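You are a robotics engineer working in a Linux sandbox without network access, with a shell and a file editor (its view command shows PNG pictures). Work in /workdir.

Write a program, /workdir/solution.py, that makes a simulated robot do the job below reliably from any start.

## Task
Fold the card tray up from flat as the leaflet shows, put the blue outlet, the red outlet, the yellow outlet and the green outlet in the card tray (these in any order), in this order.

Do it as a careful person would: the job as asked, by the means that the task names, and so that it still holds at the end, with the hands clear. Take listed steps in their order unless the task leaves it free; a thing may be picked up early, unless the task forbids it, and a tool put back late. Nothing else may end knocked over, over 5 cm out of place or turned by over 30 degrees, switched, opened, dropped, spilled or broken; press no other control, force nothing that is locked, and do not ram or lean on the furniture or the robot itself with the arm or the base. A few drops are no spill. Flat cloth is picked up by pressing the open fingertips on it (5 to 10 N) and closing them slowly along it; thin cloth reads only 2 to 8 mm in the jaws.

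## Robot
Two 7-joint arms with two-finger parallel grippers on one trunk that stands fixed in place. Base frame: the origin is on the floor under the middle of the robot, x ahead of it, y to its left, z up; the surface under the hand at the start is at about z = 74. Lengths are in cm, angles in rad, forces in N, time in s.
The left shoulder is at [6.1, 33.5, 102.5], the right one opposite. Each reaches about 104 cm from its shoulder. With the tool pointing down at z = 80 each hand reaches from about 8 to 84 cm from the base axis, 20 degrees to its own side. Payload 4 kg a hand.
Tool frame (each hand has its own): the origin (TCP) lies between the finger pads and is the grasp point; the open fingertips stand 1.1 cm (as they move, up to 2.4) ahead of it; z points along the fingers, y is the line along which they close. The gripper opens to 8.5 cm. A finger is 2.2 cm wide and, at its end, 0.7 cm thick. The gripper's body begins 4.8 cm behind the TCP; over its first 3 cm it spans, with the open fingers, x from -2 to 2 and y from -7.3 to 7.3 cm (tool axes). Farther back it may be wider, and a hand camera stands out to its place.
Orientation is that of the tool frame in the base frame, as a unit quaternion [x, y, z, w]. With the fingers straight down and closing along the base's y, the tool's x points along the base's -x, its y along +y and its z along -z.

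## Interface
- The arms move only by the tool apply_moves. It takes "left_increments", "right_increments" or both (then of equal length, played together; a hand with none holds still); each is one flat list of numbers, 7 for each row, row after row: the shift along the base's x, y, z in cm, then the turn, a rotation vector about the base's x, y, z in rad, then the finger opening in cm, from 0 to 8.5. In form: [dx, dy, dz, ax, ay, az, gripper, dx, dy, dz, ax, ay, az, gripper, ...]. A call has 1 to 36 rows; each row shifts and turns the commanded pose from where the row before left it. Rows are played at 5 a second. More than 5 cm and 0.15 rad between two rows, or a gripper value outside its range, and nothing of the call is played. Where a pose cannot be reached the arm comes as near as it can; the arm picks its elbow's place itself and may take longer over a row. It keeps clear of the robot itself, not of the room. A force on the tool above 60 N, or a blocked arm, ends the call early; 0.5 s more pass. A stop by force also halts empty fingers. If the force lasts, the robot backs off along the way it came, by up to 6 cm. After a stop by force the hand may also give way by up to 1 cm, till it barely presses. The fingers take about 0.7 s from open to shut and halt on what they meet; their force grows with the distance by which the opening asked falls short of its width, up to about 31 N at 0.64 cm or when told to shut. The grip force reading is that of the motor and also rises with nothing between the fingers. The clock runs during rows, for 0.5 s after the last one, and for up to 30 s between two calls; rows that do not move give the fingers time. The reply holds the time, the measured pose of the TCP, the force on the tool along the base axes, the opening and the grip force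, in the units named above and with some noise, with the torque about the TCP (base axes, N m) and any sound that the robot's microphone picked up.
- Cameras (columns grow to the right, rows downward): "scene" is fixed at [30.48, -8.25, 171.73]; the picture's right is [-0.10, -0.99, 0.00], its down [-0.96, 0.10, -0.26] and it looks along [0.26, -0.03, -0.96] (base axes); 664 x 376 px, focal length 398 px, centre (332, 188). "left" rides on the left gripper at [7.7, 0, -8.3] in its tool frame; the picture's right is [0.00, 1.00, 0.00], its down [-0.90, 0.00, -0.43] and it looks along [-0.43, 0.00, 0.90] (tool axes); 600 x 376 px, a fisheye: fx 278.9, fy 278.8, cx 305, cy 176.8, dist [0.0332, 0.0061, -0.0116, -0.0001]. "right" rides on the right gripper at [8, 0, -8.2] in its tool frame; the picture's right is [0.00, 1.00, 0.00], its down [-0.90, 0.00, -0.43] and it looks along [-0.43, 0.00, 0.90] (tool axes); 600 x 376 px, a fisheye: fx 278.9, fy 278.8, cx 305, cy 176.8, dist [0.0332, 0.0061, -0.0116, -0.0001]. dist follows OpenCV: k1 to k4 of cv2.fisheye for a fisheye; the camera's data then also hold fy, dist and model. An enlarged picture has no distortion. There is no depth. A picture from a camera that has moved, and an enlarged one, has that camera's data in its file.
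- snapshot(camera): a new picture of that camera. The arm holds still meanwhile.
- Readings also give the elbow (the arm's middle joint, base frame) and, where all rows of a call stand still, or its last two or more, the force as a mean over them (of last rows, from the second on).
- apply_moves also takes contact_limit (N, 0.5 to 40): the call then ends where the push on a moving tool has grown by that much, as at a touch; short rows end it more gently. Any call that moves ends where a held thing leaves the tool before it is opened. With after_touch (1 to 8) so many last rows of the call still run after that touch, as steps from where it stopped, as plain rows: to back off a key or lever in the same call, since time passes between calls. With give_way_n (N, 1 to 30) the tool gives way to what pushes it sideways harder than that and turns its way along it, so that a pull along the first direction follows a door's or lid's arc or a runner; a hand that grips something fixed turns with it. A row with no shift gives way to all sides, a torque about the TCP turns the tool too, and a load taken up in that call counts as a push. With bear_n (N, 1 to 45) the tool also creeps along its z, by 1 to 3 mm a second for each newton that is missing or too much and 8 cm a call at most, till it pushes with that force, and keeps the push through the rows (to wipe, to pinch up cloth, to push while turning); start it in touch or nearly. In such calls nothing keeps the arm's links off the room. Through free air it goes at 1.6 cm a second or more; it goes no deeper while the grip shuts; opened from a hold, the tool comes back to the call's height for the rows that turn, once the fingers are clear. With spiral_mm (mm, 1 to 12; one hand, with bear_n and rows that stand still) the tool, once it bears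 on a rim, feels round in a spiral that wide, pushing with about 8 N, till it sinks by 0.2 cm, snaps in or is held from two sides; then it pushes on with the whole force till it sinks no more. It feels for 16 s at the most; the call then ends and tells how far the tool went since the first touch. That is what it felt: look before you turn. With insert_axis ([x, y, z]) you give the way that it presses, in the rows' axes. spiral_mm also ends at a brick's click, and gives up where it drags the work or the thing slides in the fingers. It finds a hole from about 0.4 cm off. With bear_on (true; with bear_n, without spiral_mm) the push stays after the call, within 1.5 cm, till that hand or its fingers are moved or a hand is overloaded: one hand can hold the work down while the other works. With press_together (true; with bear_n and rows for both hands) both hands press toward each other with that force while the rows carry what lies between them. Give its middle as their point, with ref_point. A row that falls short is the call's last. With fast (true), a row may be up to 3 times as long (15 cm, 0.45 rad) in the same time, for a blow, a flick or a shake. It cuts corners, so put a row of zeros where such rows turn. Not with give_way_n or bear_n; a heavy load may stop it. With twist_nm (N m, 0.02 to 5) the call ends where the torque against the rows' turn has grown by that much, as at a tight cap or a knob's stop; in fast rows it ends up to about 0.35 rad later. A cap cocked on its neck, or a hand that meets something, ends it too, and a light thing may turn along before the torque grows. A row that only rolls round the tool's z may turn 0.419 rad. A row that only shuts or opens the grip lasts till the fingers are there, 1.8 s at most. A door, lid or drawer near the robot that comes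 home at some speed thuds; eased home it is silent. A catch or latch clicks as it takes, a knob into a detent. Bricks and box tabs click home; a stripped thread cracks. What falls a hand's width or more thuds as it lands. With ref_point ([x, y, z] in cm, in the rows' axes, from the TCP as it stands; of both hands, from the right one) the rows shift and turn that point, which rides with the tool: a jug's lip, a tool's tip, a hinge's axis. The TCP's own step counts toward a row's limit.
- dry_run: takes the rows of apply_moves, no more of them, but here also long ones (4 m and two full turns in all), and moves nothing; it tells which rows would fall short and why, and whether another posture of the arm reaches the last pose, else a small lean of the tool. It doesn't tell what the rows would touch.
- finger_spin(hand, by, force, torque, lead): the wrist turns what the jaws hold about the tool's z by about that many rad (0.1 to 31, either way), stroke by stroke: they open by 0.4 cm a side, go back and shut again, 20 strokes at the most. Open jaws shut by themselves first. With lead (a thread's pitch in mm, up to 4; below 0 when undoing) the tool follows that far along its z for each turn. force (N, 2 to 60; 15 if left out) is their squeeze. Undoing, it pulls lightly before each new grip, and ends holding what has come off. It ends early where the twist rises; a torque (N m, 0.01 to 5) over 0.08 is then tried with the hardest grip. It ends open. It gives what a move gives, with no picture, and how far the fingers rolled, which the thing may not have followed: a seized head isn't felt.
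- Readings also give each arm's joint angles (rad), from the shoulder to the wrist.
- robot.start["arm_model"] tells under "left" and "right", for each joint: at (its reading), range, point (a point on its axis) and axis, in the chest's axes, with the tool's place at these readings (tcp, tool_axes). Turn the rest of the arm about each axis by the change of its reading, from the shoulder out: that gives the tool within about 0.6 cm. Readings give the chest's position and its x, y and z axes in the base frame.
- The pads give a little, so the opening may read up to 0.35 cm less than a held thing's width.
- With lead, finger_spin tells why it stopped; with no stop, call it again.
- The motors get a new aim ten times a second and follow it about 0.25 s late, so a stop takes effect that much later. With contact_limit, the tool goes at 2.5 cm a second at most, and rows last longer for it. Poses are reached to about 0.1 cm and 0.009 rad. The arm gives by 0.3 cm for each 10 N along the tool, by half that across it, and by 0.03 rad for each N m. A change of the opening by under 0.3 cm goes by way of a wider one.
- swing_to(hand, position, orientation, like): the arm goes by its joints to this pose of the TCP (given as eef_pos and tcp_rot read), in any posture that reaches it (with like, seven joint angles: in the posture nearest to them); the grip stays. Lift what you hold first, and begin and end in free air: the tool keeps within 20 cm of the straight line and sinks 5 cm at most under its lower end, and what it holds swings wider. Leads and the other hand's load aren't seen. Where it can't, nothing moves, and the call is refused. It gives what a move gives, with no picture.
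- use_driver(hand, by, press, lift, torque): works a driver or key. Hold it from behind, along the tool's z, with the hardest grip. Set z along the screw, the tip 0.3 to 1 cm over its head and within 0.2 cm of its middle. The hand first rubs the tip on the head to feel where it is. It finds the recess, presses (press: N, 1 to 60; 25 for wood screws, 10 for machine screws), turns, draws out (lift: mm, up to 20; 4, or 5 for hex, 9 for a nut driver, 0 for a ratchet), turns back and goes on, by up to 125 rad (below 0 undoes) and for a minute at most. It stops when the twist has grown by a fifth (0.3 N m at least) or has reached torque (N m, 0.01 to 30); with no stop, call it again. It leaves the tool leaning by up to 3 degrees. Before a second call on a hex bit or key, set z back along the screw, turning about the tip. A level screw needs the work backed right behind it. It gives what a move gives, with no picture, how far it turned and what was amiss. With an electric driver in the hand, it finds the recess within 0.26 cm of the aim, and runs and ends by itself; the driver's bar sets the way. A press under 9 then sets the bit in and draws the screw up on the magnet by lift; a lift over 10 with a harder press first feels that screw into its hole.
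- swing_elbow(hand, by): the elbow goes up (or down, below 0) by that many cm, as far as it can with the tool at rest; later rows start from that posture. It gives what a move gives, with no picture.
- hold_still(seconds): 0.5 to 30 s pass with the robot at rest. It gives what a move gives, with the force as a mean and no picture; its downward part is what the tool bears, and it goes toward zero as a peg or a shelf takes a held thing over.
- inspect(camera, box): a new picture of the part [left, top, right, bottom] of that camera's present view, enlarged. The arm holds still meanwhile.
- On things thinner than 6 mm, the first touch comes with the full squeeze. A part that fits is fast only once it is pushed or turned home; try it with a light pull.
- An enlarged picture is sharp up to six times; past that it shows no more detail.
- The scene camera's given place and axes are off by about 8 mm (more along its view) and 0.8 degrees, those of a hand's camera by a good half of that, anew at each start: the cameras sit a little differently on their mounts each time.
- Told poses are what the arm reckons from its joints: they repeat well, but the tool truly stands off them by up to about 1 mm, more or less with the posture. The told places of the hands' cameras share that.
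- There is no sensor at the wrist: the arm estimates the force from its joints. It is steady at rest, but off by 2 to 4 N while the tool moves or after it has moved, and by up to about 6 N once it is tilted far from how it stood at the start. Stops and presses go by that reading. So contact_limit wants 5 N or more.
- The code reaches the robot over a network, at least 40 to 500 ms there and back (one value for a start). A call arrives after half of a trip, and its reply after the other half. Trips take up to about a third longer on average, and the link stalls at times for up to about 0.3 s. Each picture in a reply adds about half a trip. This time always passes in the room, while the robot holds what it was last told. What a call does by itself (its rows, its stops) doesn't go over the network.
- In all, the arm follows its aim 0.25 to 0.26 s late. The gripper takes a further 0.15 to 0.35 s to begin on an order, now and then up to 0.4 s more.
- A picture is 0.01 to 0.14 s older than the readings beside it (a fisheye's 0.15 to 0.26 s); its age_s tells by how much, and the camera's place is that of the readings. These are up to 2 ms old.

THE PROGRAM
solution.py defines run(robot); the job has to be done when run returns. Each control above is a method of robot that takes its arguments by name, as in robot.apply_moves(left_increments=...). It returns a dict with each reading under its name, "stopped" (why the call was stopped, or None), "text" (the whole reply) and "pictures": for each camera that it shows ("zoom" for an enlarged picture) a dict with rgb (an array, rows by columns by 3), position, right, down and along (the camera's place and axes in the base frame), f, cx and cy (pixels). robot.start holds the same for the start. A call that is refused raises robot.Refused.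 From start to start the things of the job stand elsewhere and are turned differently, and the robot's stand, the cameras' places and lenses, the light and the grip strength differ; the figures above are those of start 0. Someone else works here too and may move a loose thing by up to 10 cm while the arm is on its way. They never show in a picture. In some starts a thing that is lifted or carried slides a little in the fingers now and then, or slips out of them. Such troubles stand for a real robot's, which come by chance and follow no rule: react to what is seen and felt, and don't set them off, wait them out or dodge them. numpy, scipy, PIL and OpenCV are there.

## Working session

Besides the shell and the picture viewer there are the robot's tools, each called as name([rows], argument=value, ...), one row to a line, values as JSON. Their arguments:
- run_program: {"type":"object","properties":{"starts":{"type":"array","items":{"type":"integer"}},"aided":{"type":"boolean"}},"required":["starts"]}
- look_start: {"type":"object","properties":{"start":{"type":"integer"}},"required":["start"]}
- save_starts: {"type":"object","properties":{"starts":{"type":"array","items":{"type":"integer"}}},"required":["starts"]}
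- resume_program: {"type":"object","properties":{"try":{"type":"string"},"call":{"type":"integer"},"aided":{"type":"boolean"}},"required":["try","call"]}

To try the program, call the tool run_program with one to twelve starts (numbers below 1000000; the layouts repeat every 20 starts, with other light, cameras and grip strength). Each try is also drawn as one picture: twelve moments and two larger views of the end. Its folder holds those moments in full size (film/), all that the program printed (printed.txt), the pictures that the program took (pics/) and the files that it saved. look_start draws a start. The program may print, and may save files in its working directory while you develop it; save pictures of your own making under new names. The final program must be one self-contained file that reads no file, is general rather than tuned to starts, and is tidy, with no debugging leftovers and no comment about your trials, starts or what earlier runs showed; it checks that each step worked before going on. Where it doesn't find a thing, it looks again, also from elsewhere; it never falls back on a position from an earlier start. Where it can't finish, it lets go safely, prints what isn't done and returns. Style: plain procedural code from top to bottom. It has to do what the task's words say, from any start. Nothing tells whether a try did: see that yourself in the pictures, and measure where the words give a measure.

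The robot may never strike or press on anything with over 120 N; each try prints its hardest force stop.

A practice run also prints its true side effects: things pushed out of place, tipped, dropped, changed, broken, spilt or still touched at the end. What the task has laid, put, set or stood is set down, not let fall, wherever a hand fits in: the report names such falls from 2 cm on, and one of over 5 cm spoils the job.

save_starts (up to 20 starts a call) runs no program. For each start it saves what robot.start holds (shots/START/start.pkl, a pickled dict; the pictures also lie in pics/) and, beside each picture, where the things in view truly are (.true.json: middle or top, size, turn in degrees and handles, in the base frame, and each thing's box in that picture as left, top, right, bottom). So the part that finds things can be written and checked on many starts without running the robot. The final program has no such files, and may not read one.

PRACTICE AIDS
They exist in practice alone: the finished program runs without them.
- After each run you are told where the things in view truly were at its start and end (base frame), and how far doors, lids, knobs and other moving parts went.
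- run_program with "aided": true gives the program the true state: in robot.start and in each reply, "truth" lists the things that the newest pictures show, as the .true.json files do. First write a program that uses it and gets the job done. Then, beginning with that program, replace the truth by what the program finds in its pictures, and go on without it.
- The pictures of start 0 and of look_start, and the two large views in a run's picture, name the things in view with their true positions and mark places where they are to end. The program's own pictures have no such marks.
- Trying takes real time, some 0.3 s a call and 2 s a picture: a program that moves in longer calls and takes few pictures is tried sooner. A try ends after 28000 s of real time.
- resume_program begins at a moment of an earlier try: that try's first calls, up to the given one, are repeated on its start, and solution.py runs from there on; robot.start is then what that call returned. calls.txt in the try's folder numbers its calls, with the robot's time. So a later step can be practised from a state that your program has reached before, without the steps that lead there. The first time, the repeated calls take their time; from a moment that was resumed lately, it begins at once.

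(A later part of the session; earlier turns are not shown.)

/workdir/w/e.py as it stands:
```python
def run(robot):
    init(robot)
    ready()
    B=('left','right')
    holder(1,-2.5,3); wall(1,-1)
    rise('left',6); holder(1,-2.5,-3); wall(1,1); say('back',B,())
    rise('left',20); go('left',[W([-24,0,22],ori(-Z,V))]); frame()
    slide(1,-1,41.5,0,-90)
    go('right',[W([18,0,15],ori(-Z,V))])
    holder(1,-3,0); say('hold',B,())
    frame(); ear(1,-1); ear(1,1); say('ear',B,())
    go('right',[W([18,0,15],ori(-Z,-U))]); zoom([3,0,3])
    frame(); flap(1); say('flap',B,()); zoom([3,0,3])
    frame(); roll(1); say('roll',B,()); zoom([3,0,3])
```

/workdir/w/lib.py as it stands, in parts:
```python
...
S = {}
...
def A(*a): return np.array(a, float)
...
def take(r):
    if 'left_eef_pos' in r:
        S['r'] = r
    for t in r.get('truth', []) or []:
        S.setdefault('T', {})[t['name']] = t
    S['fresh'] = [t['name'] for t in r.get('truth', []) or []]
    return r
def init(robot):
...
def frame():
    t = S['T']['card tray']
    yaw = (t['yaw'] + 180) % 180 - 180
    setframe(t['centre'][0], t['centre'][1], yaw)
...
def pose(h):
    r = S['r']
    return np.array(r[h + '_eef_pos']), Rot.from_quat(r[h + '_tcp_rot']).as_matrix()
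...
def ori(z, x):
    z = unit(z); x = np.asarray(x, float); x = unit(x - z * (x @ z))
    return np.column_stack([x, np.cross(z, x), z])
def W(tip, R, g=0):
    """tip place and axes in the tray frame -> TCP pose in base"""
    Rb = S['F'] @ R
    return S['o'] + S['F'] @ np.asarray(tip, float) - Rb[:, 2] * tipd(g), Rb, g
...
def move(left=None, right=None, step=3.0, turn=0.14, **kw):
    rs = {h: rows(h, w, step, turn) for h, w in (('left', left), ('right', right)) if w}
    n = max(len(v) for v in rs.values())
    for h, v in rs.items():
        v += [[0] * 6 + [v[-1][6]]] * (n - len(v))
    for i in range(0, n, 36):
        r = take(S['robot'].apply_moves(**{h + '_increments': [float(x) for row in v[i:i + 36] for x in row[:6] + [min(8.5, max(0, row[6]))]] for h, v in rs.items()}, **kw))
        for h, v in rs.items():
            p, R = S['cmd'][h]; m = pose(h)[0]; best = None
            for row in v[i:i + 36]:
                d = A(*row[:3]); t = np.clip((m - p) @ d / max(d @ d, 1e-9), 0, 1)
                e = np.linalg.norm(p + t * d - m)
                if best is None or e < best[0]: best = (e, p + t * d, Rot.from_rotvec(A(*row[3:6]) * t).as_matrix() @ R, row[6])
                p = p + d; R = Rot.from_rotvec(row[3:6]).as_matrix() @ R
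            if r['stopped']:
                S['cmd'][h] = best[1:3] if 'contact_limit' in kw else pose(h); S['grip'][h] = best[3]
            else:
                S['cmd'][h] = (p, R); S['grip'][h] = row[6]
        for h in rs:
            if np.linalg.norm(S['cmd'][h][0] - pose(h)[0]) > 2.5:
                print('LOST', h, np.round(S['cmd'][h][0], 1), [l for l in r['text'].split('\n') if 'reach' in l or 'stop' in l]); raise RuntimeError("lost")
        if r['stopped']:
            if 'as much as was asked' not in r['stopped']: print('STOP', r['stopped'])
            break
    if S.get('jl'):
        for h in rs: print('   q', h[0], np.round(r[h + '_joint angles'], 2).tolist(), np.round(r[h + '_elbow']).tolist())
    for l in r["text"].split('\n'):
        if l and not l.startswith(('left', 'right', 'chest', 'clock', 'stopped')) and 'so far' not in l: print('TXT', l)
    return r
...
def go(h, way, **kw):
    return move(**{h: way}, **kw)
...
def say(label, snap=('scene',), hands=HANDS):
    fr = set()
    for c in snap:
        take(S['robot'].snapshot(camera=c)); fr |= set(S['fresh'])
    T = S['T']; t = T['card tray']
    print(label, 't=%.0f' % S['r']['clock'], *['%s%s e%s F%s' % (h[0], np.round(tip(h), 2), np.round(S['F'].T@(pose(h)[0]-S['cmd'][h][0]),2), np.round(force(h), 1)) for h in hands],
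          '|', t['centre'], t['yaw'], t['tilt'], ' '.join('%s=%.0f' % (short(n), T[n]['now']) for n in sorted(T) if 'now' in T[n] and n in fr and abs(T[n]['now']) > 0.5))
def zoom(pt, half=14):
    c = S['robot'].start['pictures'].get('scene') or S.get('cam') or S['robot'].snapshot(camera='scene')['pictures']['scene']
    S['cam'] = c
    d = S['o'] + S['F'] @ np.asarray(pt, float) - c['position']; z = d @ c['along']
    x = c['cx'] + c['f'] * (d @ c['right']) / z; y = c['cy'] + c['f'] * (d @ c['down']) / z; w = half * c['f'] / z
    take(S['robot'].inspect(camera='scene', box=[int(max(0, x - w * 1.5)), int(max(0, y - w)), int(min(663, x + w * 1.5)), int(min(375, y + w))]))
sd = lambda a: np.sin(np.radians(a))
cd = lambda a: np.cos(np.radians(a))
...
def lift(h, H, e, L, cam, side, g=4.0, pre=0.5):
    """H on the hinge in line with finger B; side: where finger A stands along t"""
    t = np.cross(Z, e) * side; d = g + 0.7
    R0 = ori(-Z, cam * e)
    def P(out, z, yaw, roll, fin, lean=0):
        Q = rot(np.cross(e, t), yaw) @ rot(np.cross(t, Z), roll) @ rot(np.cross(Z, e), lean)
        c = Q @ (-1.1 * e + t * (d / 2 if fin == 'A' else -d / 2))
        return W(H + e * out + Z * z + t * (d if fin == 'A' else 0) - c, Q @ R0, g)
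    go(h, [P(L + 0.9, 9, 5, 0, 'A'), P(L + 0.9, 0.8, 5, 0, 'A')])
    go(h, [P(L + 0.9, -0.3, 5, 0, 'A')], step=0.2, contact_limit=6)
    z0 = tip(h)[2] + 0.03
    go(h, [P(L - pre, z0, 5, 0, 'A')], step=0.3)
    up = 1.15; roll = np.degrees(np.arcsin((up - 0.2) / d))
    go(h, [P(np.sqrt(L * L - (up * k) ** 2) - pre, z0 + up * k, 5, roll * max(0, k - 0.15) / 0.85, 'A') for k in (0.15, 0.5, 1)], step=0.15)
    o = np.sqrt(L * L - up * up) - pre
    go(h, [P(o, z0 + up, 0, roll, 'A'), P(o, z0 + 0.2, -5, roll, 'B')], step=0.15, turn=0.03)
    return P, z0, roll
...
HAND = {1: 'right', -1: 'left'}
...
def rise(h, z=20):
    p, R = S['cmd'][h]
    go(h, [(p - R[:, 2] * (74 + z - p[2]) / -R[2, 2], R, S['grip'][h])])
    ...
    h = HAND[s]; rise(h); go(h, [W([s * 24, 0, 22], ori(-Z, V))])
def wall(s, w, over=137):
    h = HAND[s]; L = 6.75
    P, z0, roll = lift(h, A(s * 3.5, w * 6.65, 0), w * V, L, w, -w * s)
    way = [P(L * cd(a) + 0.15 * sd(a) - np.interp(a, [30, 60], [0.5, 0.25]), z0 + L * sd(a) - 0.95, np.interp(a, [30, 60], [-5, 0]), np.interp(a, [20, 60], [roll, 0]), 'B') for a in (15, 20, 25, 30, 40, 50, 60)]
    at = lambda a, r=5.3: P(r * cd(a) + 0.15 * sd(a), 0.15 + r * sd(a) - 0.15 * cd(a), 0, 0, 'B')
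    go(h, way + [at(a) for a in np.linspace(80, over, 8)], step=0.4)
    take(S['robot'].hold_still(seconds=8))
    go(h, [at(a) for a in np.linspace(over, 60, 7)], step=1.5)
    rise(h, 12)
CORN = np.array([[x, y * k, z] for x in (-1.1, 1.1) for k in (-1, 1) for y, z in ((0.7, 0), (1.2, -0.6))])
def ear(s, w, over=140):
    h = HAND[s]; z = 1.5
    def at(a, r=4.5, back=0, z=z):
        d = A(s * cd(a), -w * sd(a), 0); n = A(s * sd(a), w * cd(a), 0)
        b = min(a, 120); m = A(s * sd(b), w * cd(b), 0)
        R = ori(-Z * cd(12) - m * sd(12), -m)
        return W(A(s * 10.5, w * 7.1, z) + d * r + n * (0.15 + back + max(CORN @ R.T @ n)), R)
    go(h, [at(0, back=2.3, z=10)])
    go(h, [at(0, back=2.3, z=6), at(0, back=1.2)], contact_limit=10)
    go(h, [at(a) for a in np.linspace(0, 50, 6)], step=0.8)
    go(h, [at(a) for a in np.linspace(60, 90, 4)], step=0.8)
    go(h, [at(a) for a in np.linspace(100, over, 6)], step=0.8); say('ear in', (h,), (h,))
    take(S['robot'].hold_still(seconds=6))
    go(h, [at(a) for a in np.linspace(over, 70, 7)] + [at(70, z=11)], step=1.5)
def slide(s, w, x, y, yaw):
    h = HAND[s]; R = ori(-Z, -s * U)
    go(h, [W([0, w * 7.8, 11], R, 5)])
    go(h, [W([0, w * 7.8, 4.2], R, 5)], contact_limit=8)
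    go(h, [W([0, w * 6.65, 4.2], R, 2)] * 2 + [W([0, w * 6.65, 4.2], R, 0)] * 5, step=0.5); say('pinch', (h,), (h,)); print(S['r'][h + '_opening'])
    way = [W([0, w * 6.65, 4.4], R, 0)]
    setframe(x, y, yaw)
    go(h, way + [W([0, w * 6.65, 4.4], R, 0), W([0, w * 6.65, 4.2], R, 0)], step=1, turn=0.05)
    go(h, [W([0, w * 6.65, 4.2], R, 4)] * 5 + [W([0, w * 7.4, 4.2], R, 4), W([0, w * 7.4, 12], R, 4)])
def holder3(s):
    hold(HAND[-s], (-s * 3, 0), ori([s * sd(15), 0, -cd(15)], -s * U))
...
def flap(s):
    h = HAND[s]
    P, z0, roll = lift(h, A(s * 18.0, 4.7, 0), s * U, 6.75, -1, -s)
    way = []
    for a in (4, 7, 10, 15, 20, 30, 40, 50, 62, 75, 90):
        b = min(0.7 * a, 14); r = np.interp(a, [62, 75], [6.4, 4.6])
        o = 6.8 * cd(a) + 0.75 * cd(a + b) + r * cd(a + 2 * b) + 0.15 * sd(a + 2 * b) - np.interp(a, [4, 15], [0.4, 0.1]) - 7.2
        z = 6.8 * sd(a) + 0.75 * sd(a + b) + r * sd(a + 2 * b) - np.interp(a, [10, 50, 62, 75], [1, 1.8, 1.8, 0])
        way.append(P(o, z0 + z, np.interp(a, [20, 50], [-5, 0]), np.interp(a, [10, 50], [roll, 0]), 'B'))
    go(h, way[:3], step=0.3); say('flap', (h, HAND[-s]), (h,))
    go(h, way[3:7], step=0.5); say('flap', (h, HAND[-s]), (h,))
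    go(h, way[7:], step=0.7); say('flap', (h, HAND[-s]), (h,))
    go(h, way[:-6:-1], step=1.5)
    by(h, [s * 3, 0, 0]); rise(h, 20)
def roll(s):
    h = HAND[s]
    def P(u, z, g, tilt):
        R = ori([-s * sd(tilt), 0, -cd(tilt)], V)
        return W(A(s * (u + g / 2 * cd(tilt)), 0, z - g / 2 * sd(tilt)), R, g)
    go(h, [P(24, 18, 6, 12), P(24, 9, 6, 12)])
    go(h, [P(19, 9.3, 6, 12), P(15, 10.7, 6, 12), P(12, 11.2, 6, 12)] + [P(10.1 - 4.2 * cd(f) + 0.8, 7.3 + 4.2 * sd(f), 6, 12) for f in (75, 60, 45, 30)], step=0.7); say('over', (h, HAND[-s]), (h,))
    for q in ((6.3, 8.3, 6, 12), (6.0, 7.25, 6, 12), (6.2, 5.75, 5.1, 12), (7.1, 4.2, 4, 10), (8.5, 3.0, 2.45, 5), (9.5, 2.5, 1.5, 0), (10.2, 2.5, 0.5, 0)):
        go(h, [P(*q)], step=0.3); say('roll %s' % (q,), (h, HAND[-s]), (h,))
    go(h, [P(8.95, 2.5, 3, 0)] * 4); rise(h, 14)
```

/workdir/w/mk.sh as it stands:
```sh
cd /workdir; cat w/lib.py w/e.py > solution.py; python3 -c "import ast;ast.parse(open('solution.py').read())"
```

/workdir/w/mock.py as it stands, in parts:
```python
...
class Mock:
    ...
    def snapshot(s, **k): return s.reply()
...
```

```bash
cd /workdir; python3 - <<'E'
s=open('w/lib.py').read()
s=s.replace("def wall(s, w, over=137):","def wall(s, w, over=160):")
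s=s.replace("0.15 + r * sd(a) - 0.15 * cd(a), 0, 0, 'B')","0.15 + r * sd(a) - 0.15 * cd(a), 0, np.interp(a, [80, 120], [0, 10]), 'B')")
s=s.replace("""    take(S['robot'].hold_still(seconds=8))
""","""    say('over', (h,))
    take(S['robot'].hold_still(seconds=8))
""")
s=s.replace("def ear(s, w, over=140):","def ear(s, w, over=130):").replace("W(A(s * 10.5, w * 7.1, z)","W(A(s * 10.5, w * 6.85, z)")
s=s.replace("""        if r['stopped']:
            if 'as much""","""        if r['stopped'] and 'held thing' in r['stopped']:
            import re
            k = i + int(re.search(r'row (\\d+)', r['stopped']).group(1)); print('resume after row', k)
            return move(**{h: P0[h][min(k, len(P0[h]) - 1):] for h in rs}, step=step, turn=turn, **kw)
        if r['stopped']:
            if 'as much""")
s=s.replace("""    n = max(len(v) for v in rs.values())
""","""    n = max(len(v) for v in rs.values()); P0 = {}
    for h, v in rs.items():
        p, R = S['cmd'][h]; P0[h] = []
        for row in v:
            p = p + row[:3]; R = Rot.from_rotvec(row[3:6]).as_matrix() @ R; P0[h].append((p, R, row[6]))
""")
a=s.index('def roll(')
s=s[:a]+'''def roll(s):
    h = HAND[s]
    def P(u, z, g, tilt):
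        R = ori([-s * sd(tilt), 0, -cd(tilt)], V)
        return W(A(s * (u + g / 2 * cd(tilt)), 0, z - g / 2 * sd(tilt)), R, g)
    go(h, [P(24, 18, 6, 12), P(24, 9, 6, 12)])
    go(h, [P(19, 9.3, 6, 12), P(15, 10.7, 6, 12), P(12, 11.2, 6, 12)] + [P(10.1 - 4.2 * cd(f) + 0.8, 7.3 + 4.2 * sd(f), 6, 12) for f in (75, 60, 45, 30)], step=0.7); say('over', (h,), (h,))
    for q in ((6.3, 8.3, 6, 12), (6.0, 7.25, 6, 12), (6.2, 5.75, 5.1, 12), (7.1, 4.2, 4, 10), (8.5, 3.0, 2.45, 5), (9.5, 2.5, 1.5, 0), (10.2, 2.5, 0.5, 0)):
        go(h, [P(*q)], step=0.3); say('roll %s' % (q,), (h,), (h,))
    print(S['r'][h + '_opening'])
    go(h, [P(8.95, 2.5, 3, 0)] * 4); rise(h, 14)
'''
s=s.replace("step=0.3); say('flap', (h, HAND[-s]), (h,))","step=0.3)").replace("step=0.5); say('flap', (h, HAND[-s]), (h,))","step=0.5)")
open('w/lib.py','w').write(s)
E
sh w/mk.sh
```

```text
(no output)
```

run_program(starts=[13], aided=true)

```text
start 13: the program ran to its end; ended at 252 s after 105 calls; force stops 0; side effects: shelf tray is still touched; picture: runs/023_start13/film.png
truly, at the start (base frame, cm): card tray middle [37.9, -0.8, 74.1], turned -96.0 degrees; blue outlet middle [65.1, 19.7, 76.9], turned -180.0 degrees; card tray inside top [38.3, -0.8, 74.3], turned -96.0 degrees; red outlet middle [59.6, 5.5, 76.9], turned 179.0 degrees; yellow outlet middle [64.3, -6.5, 76.9], turned 89.0 degrees; green outlet middle [63.0, -20.0, 76.9], turned -9.0 degrees; card tray left back ear middle [49.1, 11.7, 74.1], turned to 0.0 degrees (shut 90.0, open 0.0); card tray left wall top middle [39.6, 17.1, 74.1], turned to 0.0 degrees (shut 90.0, open 0.0); card tray left inner wall middle [40.0, 20.8, 74.1], turned to 0.0 degrees (shut 90.0, open 0.0); card tray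 left outer wall middle [39.3, 13.4, 74.1], turned to 0.0 degrees (shut 90.0, open 0.0); card tray right back ear middle [46.4, -15.2, 74.1], turned to 0.0 degrees (shut 90.0, open 0.0); card tray right outer wall middle [36.5, -15.0, 74.1], turned to 0.0 degrees (shut 90.0, open 0.0); card tray right wall top middle [36.1, -18.7, 74.1], turned to 0.0 degrees (shut 90.0, open 0.0); card tray back wall middle [47.9, -1.8, 74.1], turned to 0.0 degrees (shut 90.0, open 0.0); card tray right inner wall middle [35.7, -22.4, 74.1], turned to 0.0 degrees (shut 90.0, open 0.0); card tray left front ear middle [29.3, 13.6, 74.1], turned to 0.0 degrees (shut 90.0, open 0.0)
truly, at the end (base frame, cm): card tray middle [41.7, -0.4, 74.1], turned -90.0 degrees; blue outlet middle [65.1, 19.7, 76.9], turned -180.0 degrees; card tray inside top [42.1, -0.4, 74.3], turned -90.0 degrees; red outlet middle [59.6, 5.5, 76.9], turned 179.0 degrees; yellow outlet middle [64.3, -6.5, 76.9], turned 89.0 degrees; green outlet middle [63.0, -20.0, 76.9], turned -9.0 degrees; card tray right inner wall middle [41.8, -12.7, 81.8], turned to 65.2 degrees (shut 90.0, open 0.0); card tray front wall middle [34.6, -0.4, 77.5], turned to 81.9 degrees (shut 90.0, open 0.0); card tray back wall middle [48.9, -0.3, 77.5], turned to 81.9 degrees (shut 90.0, open 0.0); card tray right wall top middle [41.8, -15.6, 79.7], turned to 32.7 degrees (shut 90.0, open 0.0); card tray left outer wall middle [41.7, 13.9, 74.2], turned to 0.1 degrees (shut 90.0, open 0.0); card tray right front ear middle [37.6, -11.3, 77.8], turned to 80.6 degrees (shut 90.0, open 0.0); card tray right back ear middle [45.9, -11.3, 77.8], turned to 80.6 degrees (shut 90.0, open 0.0); card tray right outer wall middle [41.8,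 -13.4, 76.8], turned to 50.5 degrees (shut 90.0, open 0.0); card tray left front ear middle [33.9, 13.0, 77.3], turned to -14.3 degrees (shut 90.0, open 0.0); card tray left back ear middle [49.5, 13.1, 77.3], turned to -13.5 degrees (shut 90.0, open 0.0)
truly, parts that move: card tray left back ear turns from 90 (shut) to 0 (open) degrees: 0 at the start, -29.2 to 0 on the way, -13.5 at the end; card tray left wall top turns from 90 (shut) to 0 (open) degrees: 0 at the start, 0 to 0 on the way, -0 at the end; card tray left inner wall turns from 90 (shut) to 0 (open) degrees: 0 at the start, 0 to 0 on the way, -0 at the end; card tray left outer wall turns from 90 (shut) to 0 (open) degrees: 0 at the start, 0 to 0.1 on the way, 0.1 at the end; card tray right back ear turns from 90 (shut) to 0 (open) degrees: 0 at the start, -29.2 to 127.4 on the way, 80.6 at the end; card tray right outer wall turns from 90 (shut) to 0 (open) degrees: 0 at the start, 0 to 92.3 on the way, 50.5 at the end; card tray right wall top turns from 90 (shut) to 0 (open) degrees: 0 at the start, 0 to 62.3 on the way, 32.7 at the end; card tray back wall turns from 90 (shut) to 0 (open) degrees: 0 at the start, 0 to 147.5 on the way, 81.9 at the end
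6 FW=88 LBE=-24 LFE=-14 RBE=-24 RFE=-14
back t=108 | [37.9, -1.0, 74.1] -96.0 0 BW=87 FW=88 LBE=-14 LFE=-14 RBE=-14 RFE=-14
pinch t=123 r[-0.07 -6.6   4.17] e[-0.08  0.05 -0.02] F[0.3 0.5 1.5] | [37.9, -0.9, 74.2] -96.0 0 BW=87 FW=90 LBE=-14 LFE=-14 RBE=-14 RFE=-14
0.29
hold t=137 | [41.5, -0.1, 74.1] -90.0 0 BW=87 FW=88 LBE=-14 LFE=-14 RBE=-14 RFE=-14
ear in t=151 r[ 8.74 -2.43  1.41] e[-0.05 -0.03 -0.09] F[ 2.1  1.7 -0.5] | [41.6, -0.1, 74.1] -90.0 0 BW=87 FW=83 LBE=-14 LFE=-14 RBE=-14 RFE=128
ear in t=179 r[8.73 2.38 1.48] e[-0.08 -0.04 -0.02] F[ 1.3  0.2 -0.9] | [41.6, -0.2, 74.1] -90.0 0 BW=83 FW=81 LBE=-14 LFE=-14 RBE=127 RFE=76
ear t=191 | [41.6, -0.2, 74.1] -90.0 0 BW=82 FW=81 LBE=-14 LFE=-14 RBE=75 RFE=74
flap t=215 r[ 9.57  2.37 11.7 ] e[-0.03  0.02  0.08] F[1.1 2.6 0.9] | [41.7, -0.3, 74.1] -90.0 0 BW=78 FW=78 LBE=-14 LFE=-14 RBE=85 RFE=85 RIW=10 ROW=74 RWT=48
flap t=221 | [41.7, -0.3, 74.1] -90.0 0 BW=78 FW=78 LBE=-14 LFE=-14 RBE=75 RFE=75 RIW=1 RWT=24
over t=233 r[10.28  0.01  8.94] e[0.08 0.01 0.15] F[2.4 1.6 2.5] | [41.7, -0.3, 74.1] -90.0 0 BW=77 FW=78 LBE=-14 LFE=-14 RBE=92 RFE=91 RIW=12 ROW=89 RWT=50
roll (6.3, 8.3, 6, 12) t=235 r[ 9.37 -0.03  7.79] e[ 0.14 -0.03  0.1 ] F[1.3 0.5 2.7] | [41.7, -0.3, 74.1] -90.0 0 BW=78 FW=78 LBE=-14 LFE=-14 RBE=100 RFE=100 RIW=14 ROW=92 RWT=59
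roll (6.0, 7.25, 6, 12) t=237 r[ 9.12 -0.01  6.79] e[ 0.19 -0.01  0.15] F[1.9 1.1 4. ] | [41.7, -0.3, 74.1] -90.0 0 BW=78 FW=79 LBE=-14 LFE=-14 RBE=101 RFE=101 RIW=24 ROW=92 RWT=62
roll (6.2, 5.75, 5.1, 12) t=239 r[8.82 0.01 5.45] e[0.14 0.01 0.23] F[2.4 1.  5.9] | [41.7, -0.3, 74.1] -90.0 0 BW=78 FW=78 LBE=-14 LFE=-14 RBE=98 RFE=98 RIW=56 ROW=92 RWT=53
roll (7.1, 4.2, 4, 10) t=241 r[9.03 0.01 4.18] e[-0.03  0.02  0.32] F[-1.   1.2  7.8] | [41.7, -0.3, 74.1] -90.0 0 BW=78 FW=79 LBE=-14 LFE=-14 RBE=93 RFE=93 RIW=86 ROW=90 RWT=45
roll (8.5, 3.0, 2.45, 5) t=243 r[9.49 0.04 3.78] e[-0.22  0.03  0.83] F[-2.9 -1.1 17.7] | [41.7, -0.3, 74.1] -90.0 0 BW=79 FW=79 LBE=-14 LFE=-14 RBE=89 RFE=89 RIW=105 ROW=89 RWT=40
roll (9.5, 2.5, 1.5, 0) t=244 r[9.7  0.03 3.58] e[-0.5   0.03  1.02] F[-5.8 -1.6 19.3] | [41.7, -0.3, 74.1] -90.0 0 BW=80 FW=80 LBE=-14 LFE=-14 RBE=89 RFE=89 RIW=110 ROW=89 RWT=42
roll (10.2, 2.5, 0.5, 0) t=246 r[9.92 0.03 3.33] e[-0.5   0.02  0.8 ] F[-6.5  1.6 14.1] | [41.7, -0.3, 74.1] -90.0 0 BW=81 FW=81 LBE=-14 LFE=-14 RBE=90 RFE=90 RIW=113 ROW=90 RWT=46
2.32
roll t=251 | [41.7, -0.4, 74.1] -90.0 0 BW=82 FW=82 LBE=-14 LFE=-14 RBE=81 RFE=81 RIW=65 ROW=50 RWT=33
```

```bash
cd /workdir
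awk '$2>134 && $2<142' runs/023_start13/calls.txt | tr '\n' ';'
python3 - <<'E'
s=open('w/lib.py').read()
s=s.replace("def ear(s, w, over=130):","def ear(s, w, over=151):")
s=s.replace("go(h, [at(0, back=2.3, z=10)])\n    go(h, [at(0, back=2.3, z=6), at(0, back=1.2)], contact_limit=10)","go(h, [at(0, back=3, z=10)]); S['cmd'][h] = pose(h)\n    go(h, [at(0, back=3, z=6), at(0, back=2.3)], contact_limit=10)")
s=s.replace("""    print(S['r'][h + '_opening'])
    go(h, [P(8.95""","""    for i in range(6):
        go(h, [P(10.45, 2.5, 0, 0)] * 10); say('pinch %s' % S['r'][h + '_opening'], (h,), (h,))
        if S['r'][h + '_opening'] < 1.1: break
    go(h, [P(8.95""")
s=s.replace("for q in ((6.3, 8.3, 6, 12), (6.0, 7.25, 6, 12), (6.2, 5.75, 5.1, 12),","go(h, [P(6.3, 8.3, 6, 12), P(6.0, 7.25, 6, 12)], step=0.4)\n    for q in ((6.2, 5.75, 5.1, 12),")
s=s.replace("""def holder3""","""def upright(s, w):
    h = HAND[s]; R = ori(-Z + w * V * 0.03, -s * U); u = s * 7
    go(h, [W([u, w * 7.5, 11], R, 5)]); S['cmd'][h] = pose(h)
    go(h, [W([u, w * 7.5, 4.2], R, 5)], contact_limit=8)
    go(h, [W([u, w * 6.55, 4.2], R, 2)] * 2 + [W([u, w * 6.55, 4.2], R, 0)] * 8, step=0.5); say('pinch', (h,), (h,))
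    go(h, [W([u, w * 6.65, 4.2], R, 4)] * 5 + [W([u, w * 7.0, 4.2], R, 4), W([u, w * 7.0, 12], R, 4)])
def holder3""")
open('w/lib.py','w').write(s)
E
cat > w/e.py <<'E'
def run(robot):
    init(robot)
    B=('left','right')
    take(robot.snapshot(camera='scene')); frame()
    ear(1,-1); ear(1,1); say('ear',B,())
    frame(); upright(1,-1); upright(1,1); say('up',B,())
    go('right',[W([18,0,15],ori(-Z,-U))])
    frame(); flap(1); say('flap',B,())
    frame(); roll(1); say('roll',B,()); zoom([3,0,3])
E
sh w/mk.sh
```

```text
43 134.2 s apply_moves;44 135.5 s apply_moves;45 136.8 s apply_moves;46 137.0 s snapshot;47 137.4 s snapshot;48 139.4 s apply_moves;
```

resume_program(try="023_start13", call=47, aided=true)

```text
start 13: the program ran to its end; ended at 300 s after 81 calls; force stops 0; side effects: shelf tray is still touched; picture: runs/024_start13/film.png
truly, at the start (base frame, cm): card tray middle [37.9, -0.8, 74.1], turned -96.0 degrees; blue outlet middle [65.1, 19.7, 76.9], turned -180.0 degrees; card tray inside top [38.3, -0.8, 74.3], turned -96.0 degrees; red outlet middle [59.6, 5.5, 76.9], turned 179.0 degrees; yellow outlet middle [64.3, -6.5, 76.9], turned 89.0 degrees; green outlet middle [63.0, -20.0, 76.9], turned -9.0 degrees; card tray left back ear middle [49.1, 11.7, 74.1], turned to 0.0 degrees (shut 90.0, open 0.0); card tray left wall top middle [39.6, 17.1, 74.1], turned to 0.0 degrees (shut 90.0, open 0.0); card tray left inner wall middle [40.0, 20.8, 74.1], turned to 0.0 degrees (shut 90.0, open 0.0); card tray left outer wall middle [39.3, 13.4, 74.1], turned to 0.0 degrees (shut 90.0, open 0.0); card tray right back ear middle [46.4, -15.2, 74.1], turned to 0.0 degrees (shut 90.0, open 0.0); card tray right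 outer wall middle [36.5, -15.0, 74.1], turned to 0.0 degrees (shut 90.0, open 0.0); card tray right wall top middle [36.1, -18.7, 74.1], turned to 0.0 degrees (shut 90.0, open 0.0); card tray back wall middle [47.9, -1.8, 74.1], turned to 0.0 degrees (shut 90.0, open 0.0); card tray right inner wall middle [35.7, -22.4, 74.1], turned to 0.0 degrees (shut 90.0, open 0.0); card tray left front ear middle [29.3, 13.6, 74.1], turned to 0.0 degrees (shut 90.0, open 0.0)
truly, at the end (base frame, cm): card tray middle [41.8, -0.4, 74.1], turned -90.0 degrees; blue outlet middle [65.1, 19.7, 76.9], turned -180.0 degrees; card tray inside top [42.2, -0.4, 74.3], turned -90.0 degrees; red outlet middle [59.6, 5.5, 76.9], turned 179.0 degrees; yellow outlet middle [64.3, -6.5, 76.9], turned 89.0 degrees; green outlet middle [63.0, -20.0, 76.9], turned -9.0 degrees; card tray right inner wall middle [41.8, -12.2, 81.1], turned to 53.9 degrees (shut 90.0, open 0.0); card tray front wall middle [34.9, -0.4, 77.6], turned to 86.0 degrees (shut 90.0, open 0.0); card tray back wall middle [48.7, -0.4, 77.6], turned to 86.0 degrees (shut 90.0, open 0.0); card tray right wall top middle [41.8, -15.5, 79.7], turned to 57.0 degrees (shut 90.0, open 0.0); card tray left outer wall middle [41.8, 13.8, 74.2], turned to 0.1 degrees (shut 90.0, open 0.0); card tray right front ear middle [37.9, -11.1, 77.6], turned to 86.0 degrees (shut 90.0, open 0.0); card tray right back ear middle [45.7, -11.2, 77.6], turned to 85.4 degrees (shut 90.0, open 0.0); card tray right outer wall middle [41.8, -13.4, 76.8], turned to 50.5 degrees (shut 90.0, open 0.0); card tray left front ear middle [34.2, 13.0, 77.4], turned to -14.2 degrees (shut 90.0, open 0.0); card tray left back ear middle [49.4, 13.0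, 77.4], turned to -13.5 degrees (shut 90.0, open 0.0)
truly, parts that move: card tray left back ear turns from 90 (shut) to 0 (open) degrees: 0 at the start, -29.2 to 0 on the way, -13.5 at the end; card tray left wall top turns from 90 (shut) to 0 (open) degrees: 0 at the start, 0 to 0 on the way, -0 at the end; card tray left inner wall turns from 90 (shut) to 0 (open) degrees: 0 at the start, 0 to 0 on the way, -0 at the end; card tray left outer wall turns from 90 (shut) to 0 (open) degrees: 0 at the start, 0 to 0.1 on the way, 0.1 at the end; card tray right back ear turns from 90 (shut) to 0 (open) degrees: 0 at the start, -29.2 to 144.5 on the way, 85.4 at the end; card tray right outer wall turns from 90 (shut) to 0 (open) degrees: 0 at the start, 0 to 90.4 on the way, 50.5 at the end; card tray right wall top turns from 90 (shut) to 0 (open) degrees: 0 at the start, 0 to 97.8 on the way, 57 at the end; card tray back wall turns from 90 (shut) to 0 (open) degrees: 0 at the start, 0 to 147.5 on the way, 86 at the end
8 LBE=-14 LFE=-14 RBE=85 RFE=74
flap t=243 r[ 9.54  2.24 11.76] e[-0.03 -0.11  0.12] F[1.5 2.6 0.6] | [41.7, -0.3, 74.1] -90.0 0 BW=87 FW=81 LBE=-14 LFE=-14 RBE=88 RFE=86 RIW=10 ROW=75 RWT=47
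flap t=248 | [41.7, -0.3, 74.1] -90.0 0 BW=87 FW=81 LBE=-14 LFE=-14 RBE=85 RFE=86 RIW=1 RWT=24
over t=260 r[10.28 -0.04  8.83] e[ 0.08 -0.06  0.06] F[2.1 0.5 2.8] | [41.7, -0.3, 74.1] -90.0 0 BW=86 FW=81 LBE=-14 LFE=-14 RBE=90 RFE=92 RIW=10 ROW=90 RWT=49
roll (6.2, 5.75, 5.1, 12) t=265 r[ 8.66 -0.09  5.38] e[-0.02 -0.1   0.16] F[-0.2  1.8  1.4] | [41.8, -0.3, 74.1] -90.0 0 BW=86 FW=84 LBE=-14 LFE=-14 RBE=89 RFE=92 RIW=19 ROW=89 RWT=88
resume after row 5
roll (7.1, 4.2, 4, 10) t=268 r[9.15 0.01 3.99] e[0.07 0.01 0.14] F[ 1.5 -0.2  3.1] | [41.8, -0.3, 74.1] -90.0 0 BW=86 FW=86 LBE=-14 LFE=-14 RBE=89 RFE=89 RIW=32 ROW=89 RWT=98
resume after row 4
roll (8.5, 3.0, 2.45, 5) t=272 r[9.88 0.03 2.92] e[0.15 0.03 0.02] F[0.6 1.1 3. ] | [41.8, -0.4, 74.1] -90.0 0 BW=86 FW=86 LBE=-14 LFE=-14 RBE=90 RFE=90 RIW=60 ROW=89 RWT=98
roll (9.5, 2.5, 1.5, 0) t=274 r[10.    0.01  2.77] e[-0.23  0.01  0.25] F[-3.9  1.   7.5] | [41.8, -0.4, 74.1] -90.0 0 BW=86 FW=86 LBE=-14 LFE=-14 RBE=90 RFE=90 RIW=65 ROW=89 RWT=97
roll (10.2, 2.5, 0.5, 0) t=275 r[10.04  0.01  2.78] e[-0.38  0.01  0.26] F[-6.3  0.4  8.9] | [41.8, -0.4, 74.1] -90.0 0 BW=86 FW=86 LBE=-14 LFE=-14 RBE=90 RFE=90 RIW=69 ROW=89 RWT=94
pinch 2.07 t=278 r[10.08  0.02  2.8 ] e[-0.33  0.03  0.3 ] F[-6.4  1.2  7.7] | [41.8, -0.4, 74.1] -90.0 0 BW=86 FW=86 LBE=-14 LFE=-14 RBE=90 RFE=90 RIW=73 ROW=89 RWT=91
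pinch 2.03 t=282 r[10.12  0.03  2.79] e[-0.29  0.04  0.3 ] F[-4.9  1.8 10.9] | [41.8, -0.4, 74.1] -90.0 0 BW=86 FW=86 LBE=-14 LFE=-14 RBE=90 RFE=90 RIW=76 ROW=89 RWT=89
pinch 1.99 t=285 r[10.16  0.03  2.83] e[-0.26  0.03  0.34] F[-5.1  1.   7.7] | [41.8, -0.4, 74.1] -90.0 0 BW=86 FW=86 LBE=-14 LFE=-14 RBE=90 RFE=90 RIW=78 ROW=89 RWT=88
pinch 1.96 t=288 r[10.18  0.04  2.83] e[-0.24  0.04  0.34] F[-3.7  1.6 10.1] | [41.8, -0.4, 74.1] -90.0 0 BW=86 FW=86 LBE=-14 LFE=-14 RBE=90 RFE=90 RIW=79 ROW=89 RWT=87
pinch 1.88 t=291 r[10.25  0.05  2.82] e[-0.18  0.05  0.33] F[-3.3  1.3  9.6] | [41.8, -0.4, 74.1] -90.0 0 BW=86 FW=86 LBE=-14 LFE=-14 RBE=90 RFE=90 RIW=84 ROW=89 RWT=83
pinch 1.77 t=294 r[10.31  0.07  2.83] e[-0.12  0.07  0.35] F[-2.3  1.   8.1] | [41.8, -0.4, 74.1] -90.0 0 BW=86 FW=86 LBE=-14 LFE=-14 RBE=90 RFE=90 RIW=90 ROW=89 RWT=80
roll t=298 | [41.8, -0.4, 74.1] -90.0 0 BW=86 FW=86 LBE=-14 LFE=-14 RBE=85 RFE=86 RIW=54 ROW=50 RWT=57
```

```bash
cd /workdir; head -7 runs/024_start13/printed.txt | cut -c1-200; awk '$2>246 && $2<254' runs/024_start13/calls.txt | tr '\n' ';'
python3 - <<'E'
s=open('w/lib.py').read()
a=s.index("    for q in ((6.2, 5.75"); 
s=s[:a]+'''    go(h, [P(6.2, 5.75, 5.1, 12), P(7.1, 4.2, 4, 10)], step=0.3); say('roll', (h,), (h,))
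    for q in ((8.1, 3.4, 2.85, 5), (8.9, 3.25, 2.05, 2), (9.5, 3.3, 1.45, 0)):
        r = go(h, [P(*q)], step=0.2); say('roll %s' % (q,), (h,), (h,))
    for i in range(4):
        r = go(h, [P(10.45, 3.3, 0, 0)] * 6); say('pinch %s' % S['r'][h + '_opening'], (h,), (h,))
        if S['r'][h + '_opening'] < 1.1: break
    go(h, [P(10.45, 2.7, 0, 0)], step=0.15); say('down %s' % S['r'][h + '_opening'], (h,), (h,))
    go(h, [P(8.95, 2.7, 3, 0)] * 4); rise(h, 14)
'''
s=s.replace("""and 'so far' not in l""","""and 'so far' not in l or 'sound' in l or 'click' in l""")
open('w/lib.py','w').write(s)
E
cat > w/e.py <<'E'
def run(robot):
    init(robot)
    B=('left','right')
    take(robot.snapshot(camera='scene')); frame()
    roll(1); say('roll',B,()); zoom([3,0,3])
E
sh w/mk.sh
```

```text
ear in t=153 r[ 7.5  -3.08  1.48] e[ 0.06  0.01 -0.02] F[ 2.6  2.7 -1.2] | [41.6, -0.2, 74.1] -90.0 0 BW=87 FW=82 LBE=-14 LFE=-14 RBE=-14 RFE=146
ear in t=183 r[7.4  3.04 1.54] e[-0.04 -0.05  0.04] F[ 1.1  0.4 -1. ] | [41.6, -0.2, 74.1] -90.0 0 BW=83 FW=82 LBE=-14 LFE=-14 RBE=144 RFE=86
ear t=194 | [41.6, -0.3, 74.1] -90.0 0 BW=83 FW=82 LBE=-14 LFE=-14 RBE=85 RFE=74
pinch t=204 r[ 7.01 -6.49  4.2 ] e[0.02 0.06 0.01] F[1.6 1.6 2. ] | [41.7, -0.3, 74.1] -90.0 0 BW=83 FW=91 LBE=-14 LFE=-14 RBE=85 RFE=74
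pinch t=215 r[7.01 6.56 4.19] e[ 0.03 -0.01  0.  ] F[ 0.4  4.3 -1. ] | [41.7, -0.3, 74.1] -90.0 0 BW=92 FW=88 LBE=-14 LFE=-14 RBE=85 RFE=74
up t=218 | [41.7, -0.3, 74.1] -90.0 0 BW=88 FW=88 LBE=-14 LFE=-14 RBE=85 RFE=74
flap t=243 r[ 9.54  2.24 11.76] e[-0.03 -0.11  0.12] F[1.5 2.6 0.6] | [41.7, -0.3, 74.1] -90.0 0 BW=87 FW=81 LBE=-14 LFE=-14 RBE=88 RFE=86 RIW=10 ROW=75 RWT=47
90 246.2 s apply_moves;91 247.1 s apply_moves;92 248.5 s apply_moves;93 248.7 s snapshot;94 249.1 s snapshot;95 253.5 s apply_moves;
```

```bash
cd /workdir; python3 - <<'E'
s=open('w/lib.py').read()
s=s.replace("def at(a, r=4.5, back=0, z=z):\n","def at(a, back=0, z=z):\n        r = np.interp(a, [45, 70, 115, 140], [4.5, 3.6, 3.6, 4.3])\n")
open('w/lib.py','w').write(s)
E
sh w/mk.sh
```

```text
(no output)
```

resume_program(try="024_start13", call=94, aided=true)

```text
start 13: the program ran to its end; ended at 290 s after 30 calls; force stops 0; side effects: shelf tray is still touched; picture: runs/025_start13/film.png
truly, at the start (base frame, cm): card tray middle [37.9, -0.8, 74.1], turned -96.0 degrees; blue outlet middle [65.1, 19.7, 76.9], turned -180.0 degrees; card tray inside top [38.3, -0.8, 74.3], turned -96.0 degrees; red outlet middle [59.6, 5.5, 76.9], turned 179.0 degrees; yellow outlet middle [64.3, -6.5, 76.9], turned 89.0 degrees; green outlet middle [63.0, -20.0, 76.9], turned -9.0 degrees; card tray left back ear middle [49.1, 11.7, 74.1], turned to 0.0 degrees (shut 90.0, open 0.0); card tray left wall top middle [39.6, 17.1, 74.1], turned to 0.0 degrees (shut 90.0, open 0.0); card tray left inner wall middle [40.0, 20.8, 74.1], turned to 0.0 degrees (shut 90.0, open 0.0); card tray left outer wall middle [39.3, 13.4, 74.1], turned to 0.0 degrees (shut 90.0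, open 0.0); card tray right back ear middle [46.4, -15.2, 74.1], turned to 0.0 degrees (shut 90.0, open 0.0); card tray right outer wall middle [36.5, -15.0, 74.1], turned to 0.0 degrees (shut 90.0, open 0.0); card tray right wall top middle [36.1, -18.7, 74.1], turned to 0.0 degrees (shut 90.0, open 0.0); card tray back wall middle [47.9, -1.8, 74.1], turned to 0.0 degrees (shut 90.0, open 0.0); card tray right inner wall middle [35.7, -22.4, 74.1], turned to 0.0 degrees (shut 90.0, open 0.0); card tray left front ear middle [29.3, 13.6, 74.1], turned to 0.0 degrees (shut 90.0, open 0.0)
truly, at the end (base frame, cm): card tray middle [41.8, -0.4, 74.1], turned -90.0 degrees; blue outlet middle [65.1, 19.7, 76.9], turned -180.0 degrees; card tray inside top [42.2, -0.4, 74.3], turned -90.0 degrees; red outlet middle [59.6, 5.5, 76.9], turned 179.0 degrees; yellow outlet middle [64.3, -6.5, 76.9], turned 89.0 degrees; green outlet middle [63.0, -20.0, 76.9], turned -9.0 degrees; card tray right inner wall middle [41.8, -12.4, 81.8], turned to 40.8 degrees (shut 90.0, open 0.0); card tray front wall middle [34.9, -0.4, 77.6], turned to 86.0 degrees (shut 90.0, open 0.0); card tray back wall middle [48.7, -0.4, 77.6], turned to 86.0 degrees (shut 90.0, open 0.0); card tray right wall top middle [41.8, -15.4, 79.8], turned to 57.1 degrees (shut 90.0, open 0.0); card tray left outer wall middle [41.8, 13.9, 74.2], turned to 0.1 degrees (shut 90.0, open 0.0); card tray right front ear middle [37.9, -11.1, 77.6], turned to 86.0 degrees (shut 90.0, open 0.0); card tray right back ear middle [45.7, -11.1, 77.6], turned to 85.4 degrees (shut 90.0, open 0.0); card tray right outer wall middle [41.8, -13.4, 76.8], turned to 51.0 degrees (shut 90.0, open 0.0); card tray left front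 ear middle [34.2, 13.0, 77.4], turned to -14.2 degrees (shut 90.0, open 0.0); card tray left back ear middle [49.4, 13.0, 77.4], turned to -13.5 degrees (shut 90.0, open 0.0)
truly, parts that move: card tray left back ear turns from 90 (shut) to 0 (open) degrees: 0 at the start, -13.6 to 0 on the way, -13.5 at the end; card tray left wall top turns from 90 (shut) to 0 (open) degrees: 0 at the start, 0 to 0 on the way, -0 at the end; card tray left inner wall turns from 90 (shut) to 0 (open) degrees: 0 at the start, 0 to 0 on the way, -0 at the end; card tray left outer wall turns from 90 (shut) to 0 (open) degrees: 0 at the start, 0 to 0.1 on the way, 0.1 at the end; card tray right back ear turns from 90 (shut) to 0 (open) degrees: 0 at the start, -13.6 to 144.5 on the way, 85.4 at the end; card tray right outer wall turns from 90 (shut) to 0 (open) degrees: 0 at the start, 0 to 90.4 on the way, 51 at the end; card tray right wall top turns from 90 (shut) to 0 (open) degrees: 0 at the start, 0 to 98.2 on the way, 57.1 at the end; card tray back wall turns from 90 (shut) to 0 (open) degrees: 0 at the start, 0 to 92 on the way, 86 at the end
over t=261 r[10.18  0.07  8.86] e[-0.02  0.07  0.09] F[2.9 1.8 1.4] | [41.7, -0.3, 74.1] -90.0 0 BW=86 FW=81 LBE=-14 LFE=-14 RBE=90 RFE=92 RIW=10 ROW=90 RWT=50
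roll t=266 r[8.99 0.06 4.05] e[-0.08  0.06  0.19] F[1.4 0.6 3.4] | [41.8, -0.3, 74.1] -90.0 0 BW=86 FW=84 LBE=-14 LFE=-14 RBE=90 RFE=93 RIW=41 ROW=90 RWT=88
roll (8.1, 3.4, 2.85, 5) t=268 r[9.63 0.03 3.47] e[0.1  0.04 0.2 ] F[ 0.2 -0.7  3.9] | [41.8, -0.3, 74.1] -90.0 0 BW=86 FW=86 LBE=-14 LFE=-14 RBE=90 RFE=90 RIW=51 ROW=90 RWT=98
resume after row 2
roll (8.9, 3.25, 2.05, 2) t=271 r[9.93 0.02 3.39] e[0.02 0.02 0.16] F[3.  1.9 4. ] | [41.8, -0.3, 74.1] -90.0 0 BW=86 FW=86 LBE=-14 LFE=-14 RBE=90 RFE=90 RIW=60 ROW=90 RWT=98
roll (9.5, 3.3, 1.45, 0) t=273 r[10.07  0.02  3.33] e[-0.12  0.02  0.01] F[-1.7  0.3  2.6] | [41.8, -0.4, 74.1] -90.0 0 BW=86 FW=86 LBE=-14 LFE=-14 RBE=90 RFE=90 RIW=64 ROW=89 RWT=98
pinch 2.03 t=275 r[10.09  0.02  3.32] e[-0.32  0.02  0.03] F[-4.3  0.9  0.8] | [41.8, -0.4, 74.1] -90.0 0 BW=86 FW=86 LBE=-14 LFE=-14 RBE=90 RFE=90 RIW=66 ROW=89 RWT=96
pinch 2.03 t=278 r[10.11  0.03  3.33] e[-0.3   0.03  0.04] F[-4.3  2.3  4.2] | [41.8, -0.4, 74.1] -90.0 0 BW=86 FW=86 LBE=-14 LFE=-14 RBE=90 RFE=90 RIW=67 ROW=89 RWT=96
pinch 1.99 t=280 r[10.12  0.03  3.34] e[-0.29  0.03  0.05] F[-3.7  2.6  4.3] | [41.8, -0.4, 74.1] -90.0 0 BW=86 FW=86 LBE=-14 LFE=-14 RBE=90 RFE=90 RIW=68 ROW=89 RWT=95
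pinch 1.99 t=282 r[10.14  0.01  3.35] e[-0.27  0.01  0.06] F[-3.1  2.7  4.5] | [41.8, -0.4, 74.1] -90.0 0 BW=86 FW=86 LBE=-14 LFE=-14 RBE=90 RFE=90 RIW=69 ROW=89 RWT=94
down 1.99 t=284 r[10.15  0.01  3.35] e[-0.26  0.01  0.66] F[-1.9 -1.3 15.4] | [41.8, -0.4, 74.1] -90.0 0 BW=86 FW=86 LBE=-14 LFE=-14 RBE=90 RFE=90 RIW=70 ROW=89 RWT=94
roll t=288 | [41.8, -0.4, 74.1] -90.0 0 BW=86 FW=86 LBE=-14 LFE=-14 RBE=85 RFE=86 RIW=41 ROW=51 RWT=57
```

```bash
cd /workdir; python3 - <<'E'
s=open('w/lib.py').read()
a=s.index("    go(h, [P(6.3, 8.3"); 
s=s[:a]+'''    go(h, [P(6.3, 8.3, 6, 8), P(6.0, 7.25, 5.6, 4), P(6.2, 5.75, 5.0, 0), P(7.1, 4.3, 4, 0)], step=0.3); say('roll', (h,), (h,))
    for q in ((8.0, 4.15, 3.0, 0), (8.9, 3.9, 2.1, 0), (9.5, 3.75, 1.45, 0)):
        r = go(h, [P(*q)], step=0.2); say('roll %s %s' % (q, S['r'][h + '_opening']), (h,), (h,))
    for i in range(4):
        r = go(h, [P(10.45, 3.7, 0, 0)] * 6); say('pinch %s' % S['r'][h + '_opening'], (h,), (h,))
        if S['r'][h + '_opening'] < 1.1: break
    go(h, [P(10.45, 3.0, 0, 0)], step=0.15); say('down %s' % S['r'][h + '_opening'], (h,), (h,))
    go(h, [P(8.95, 3.0, 3, 0)] * 4); rise(h, 14)
'''
open('w/lib.py','w').write(s)
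E
sh w/mk.sh
```

```text
(no output)
```

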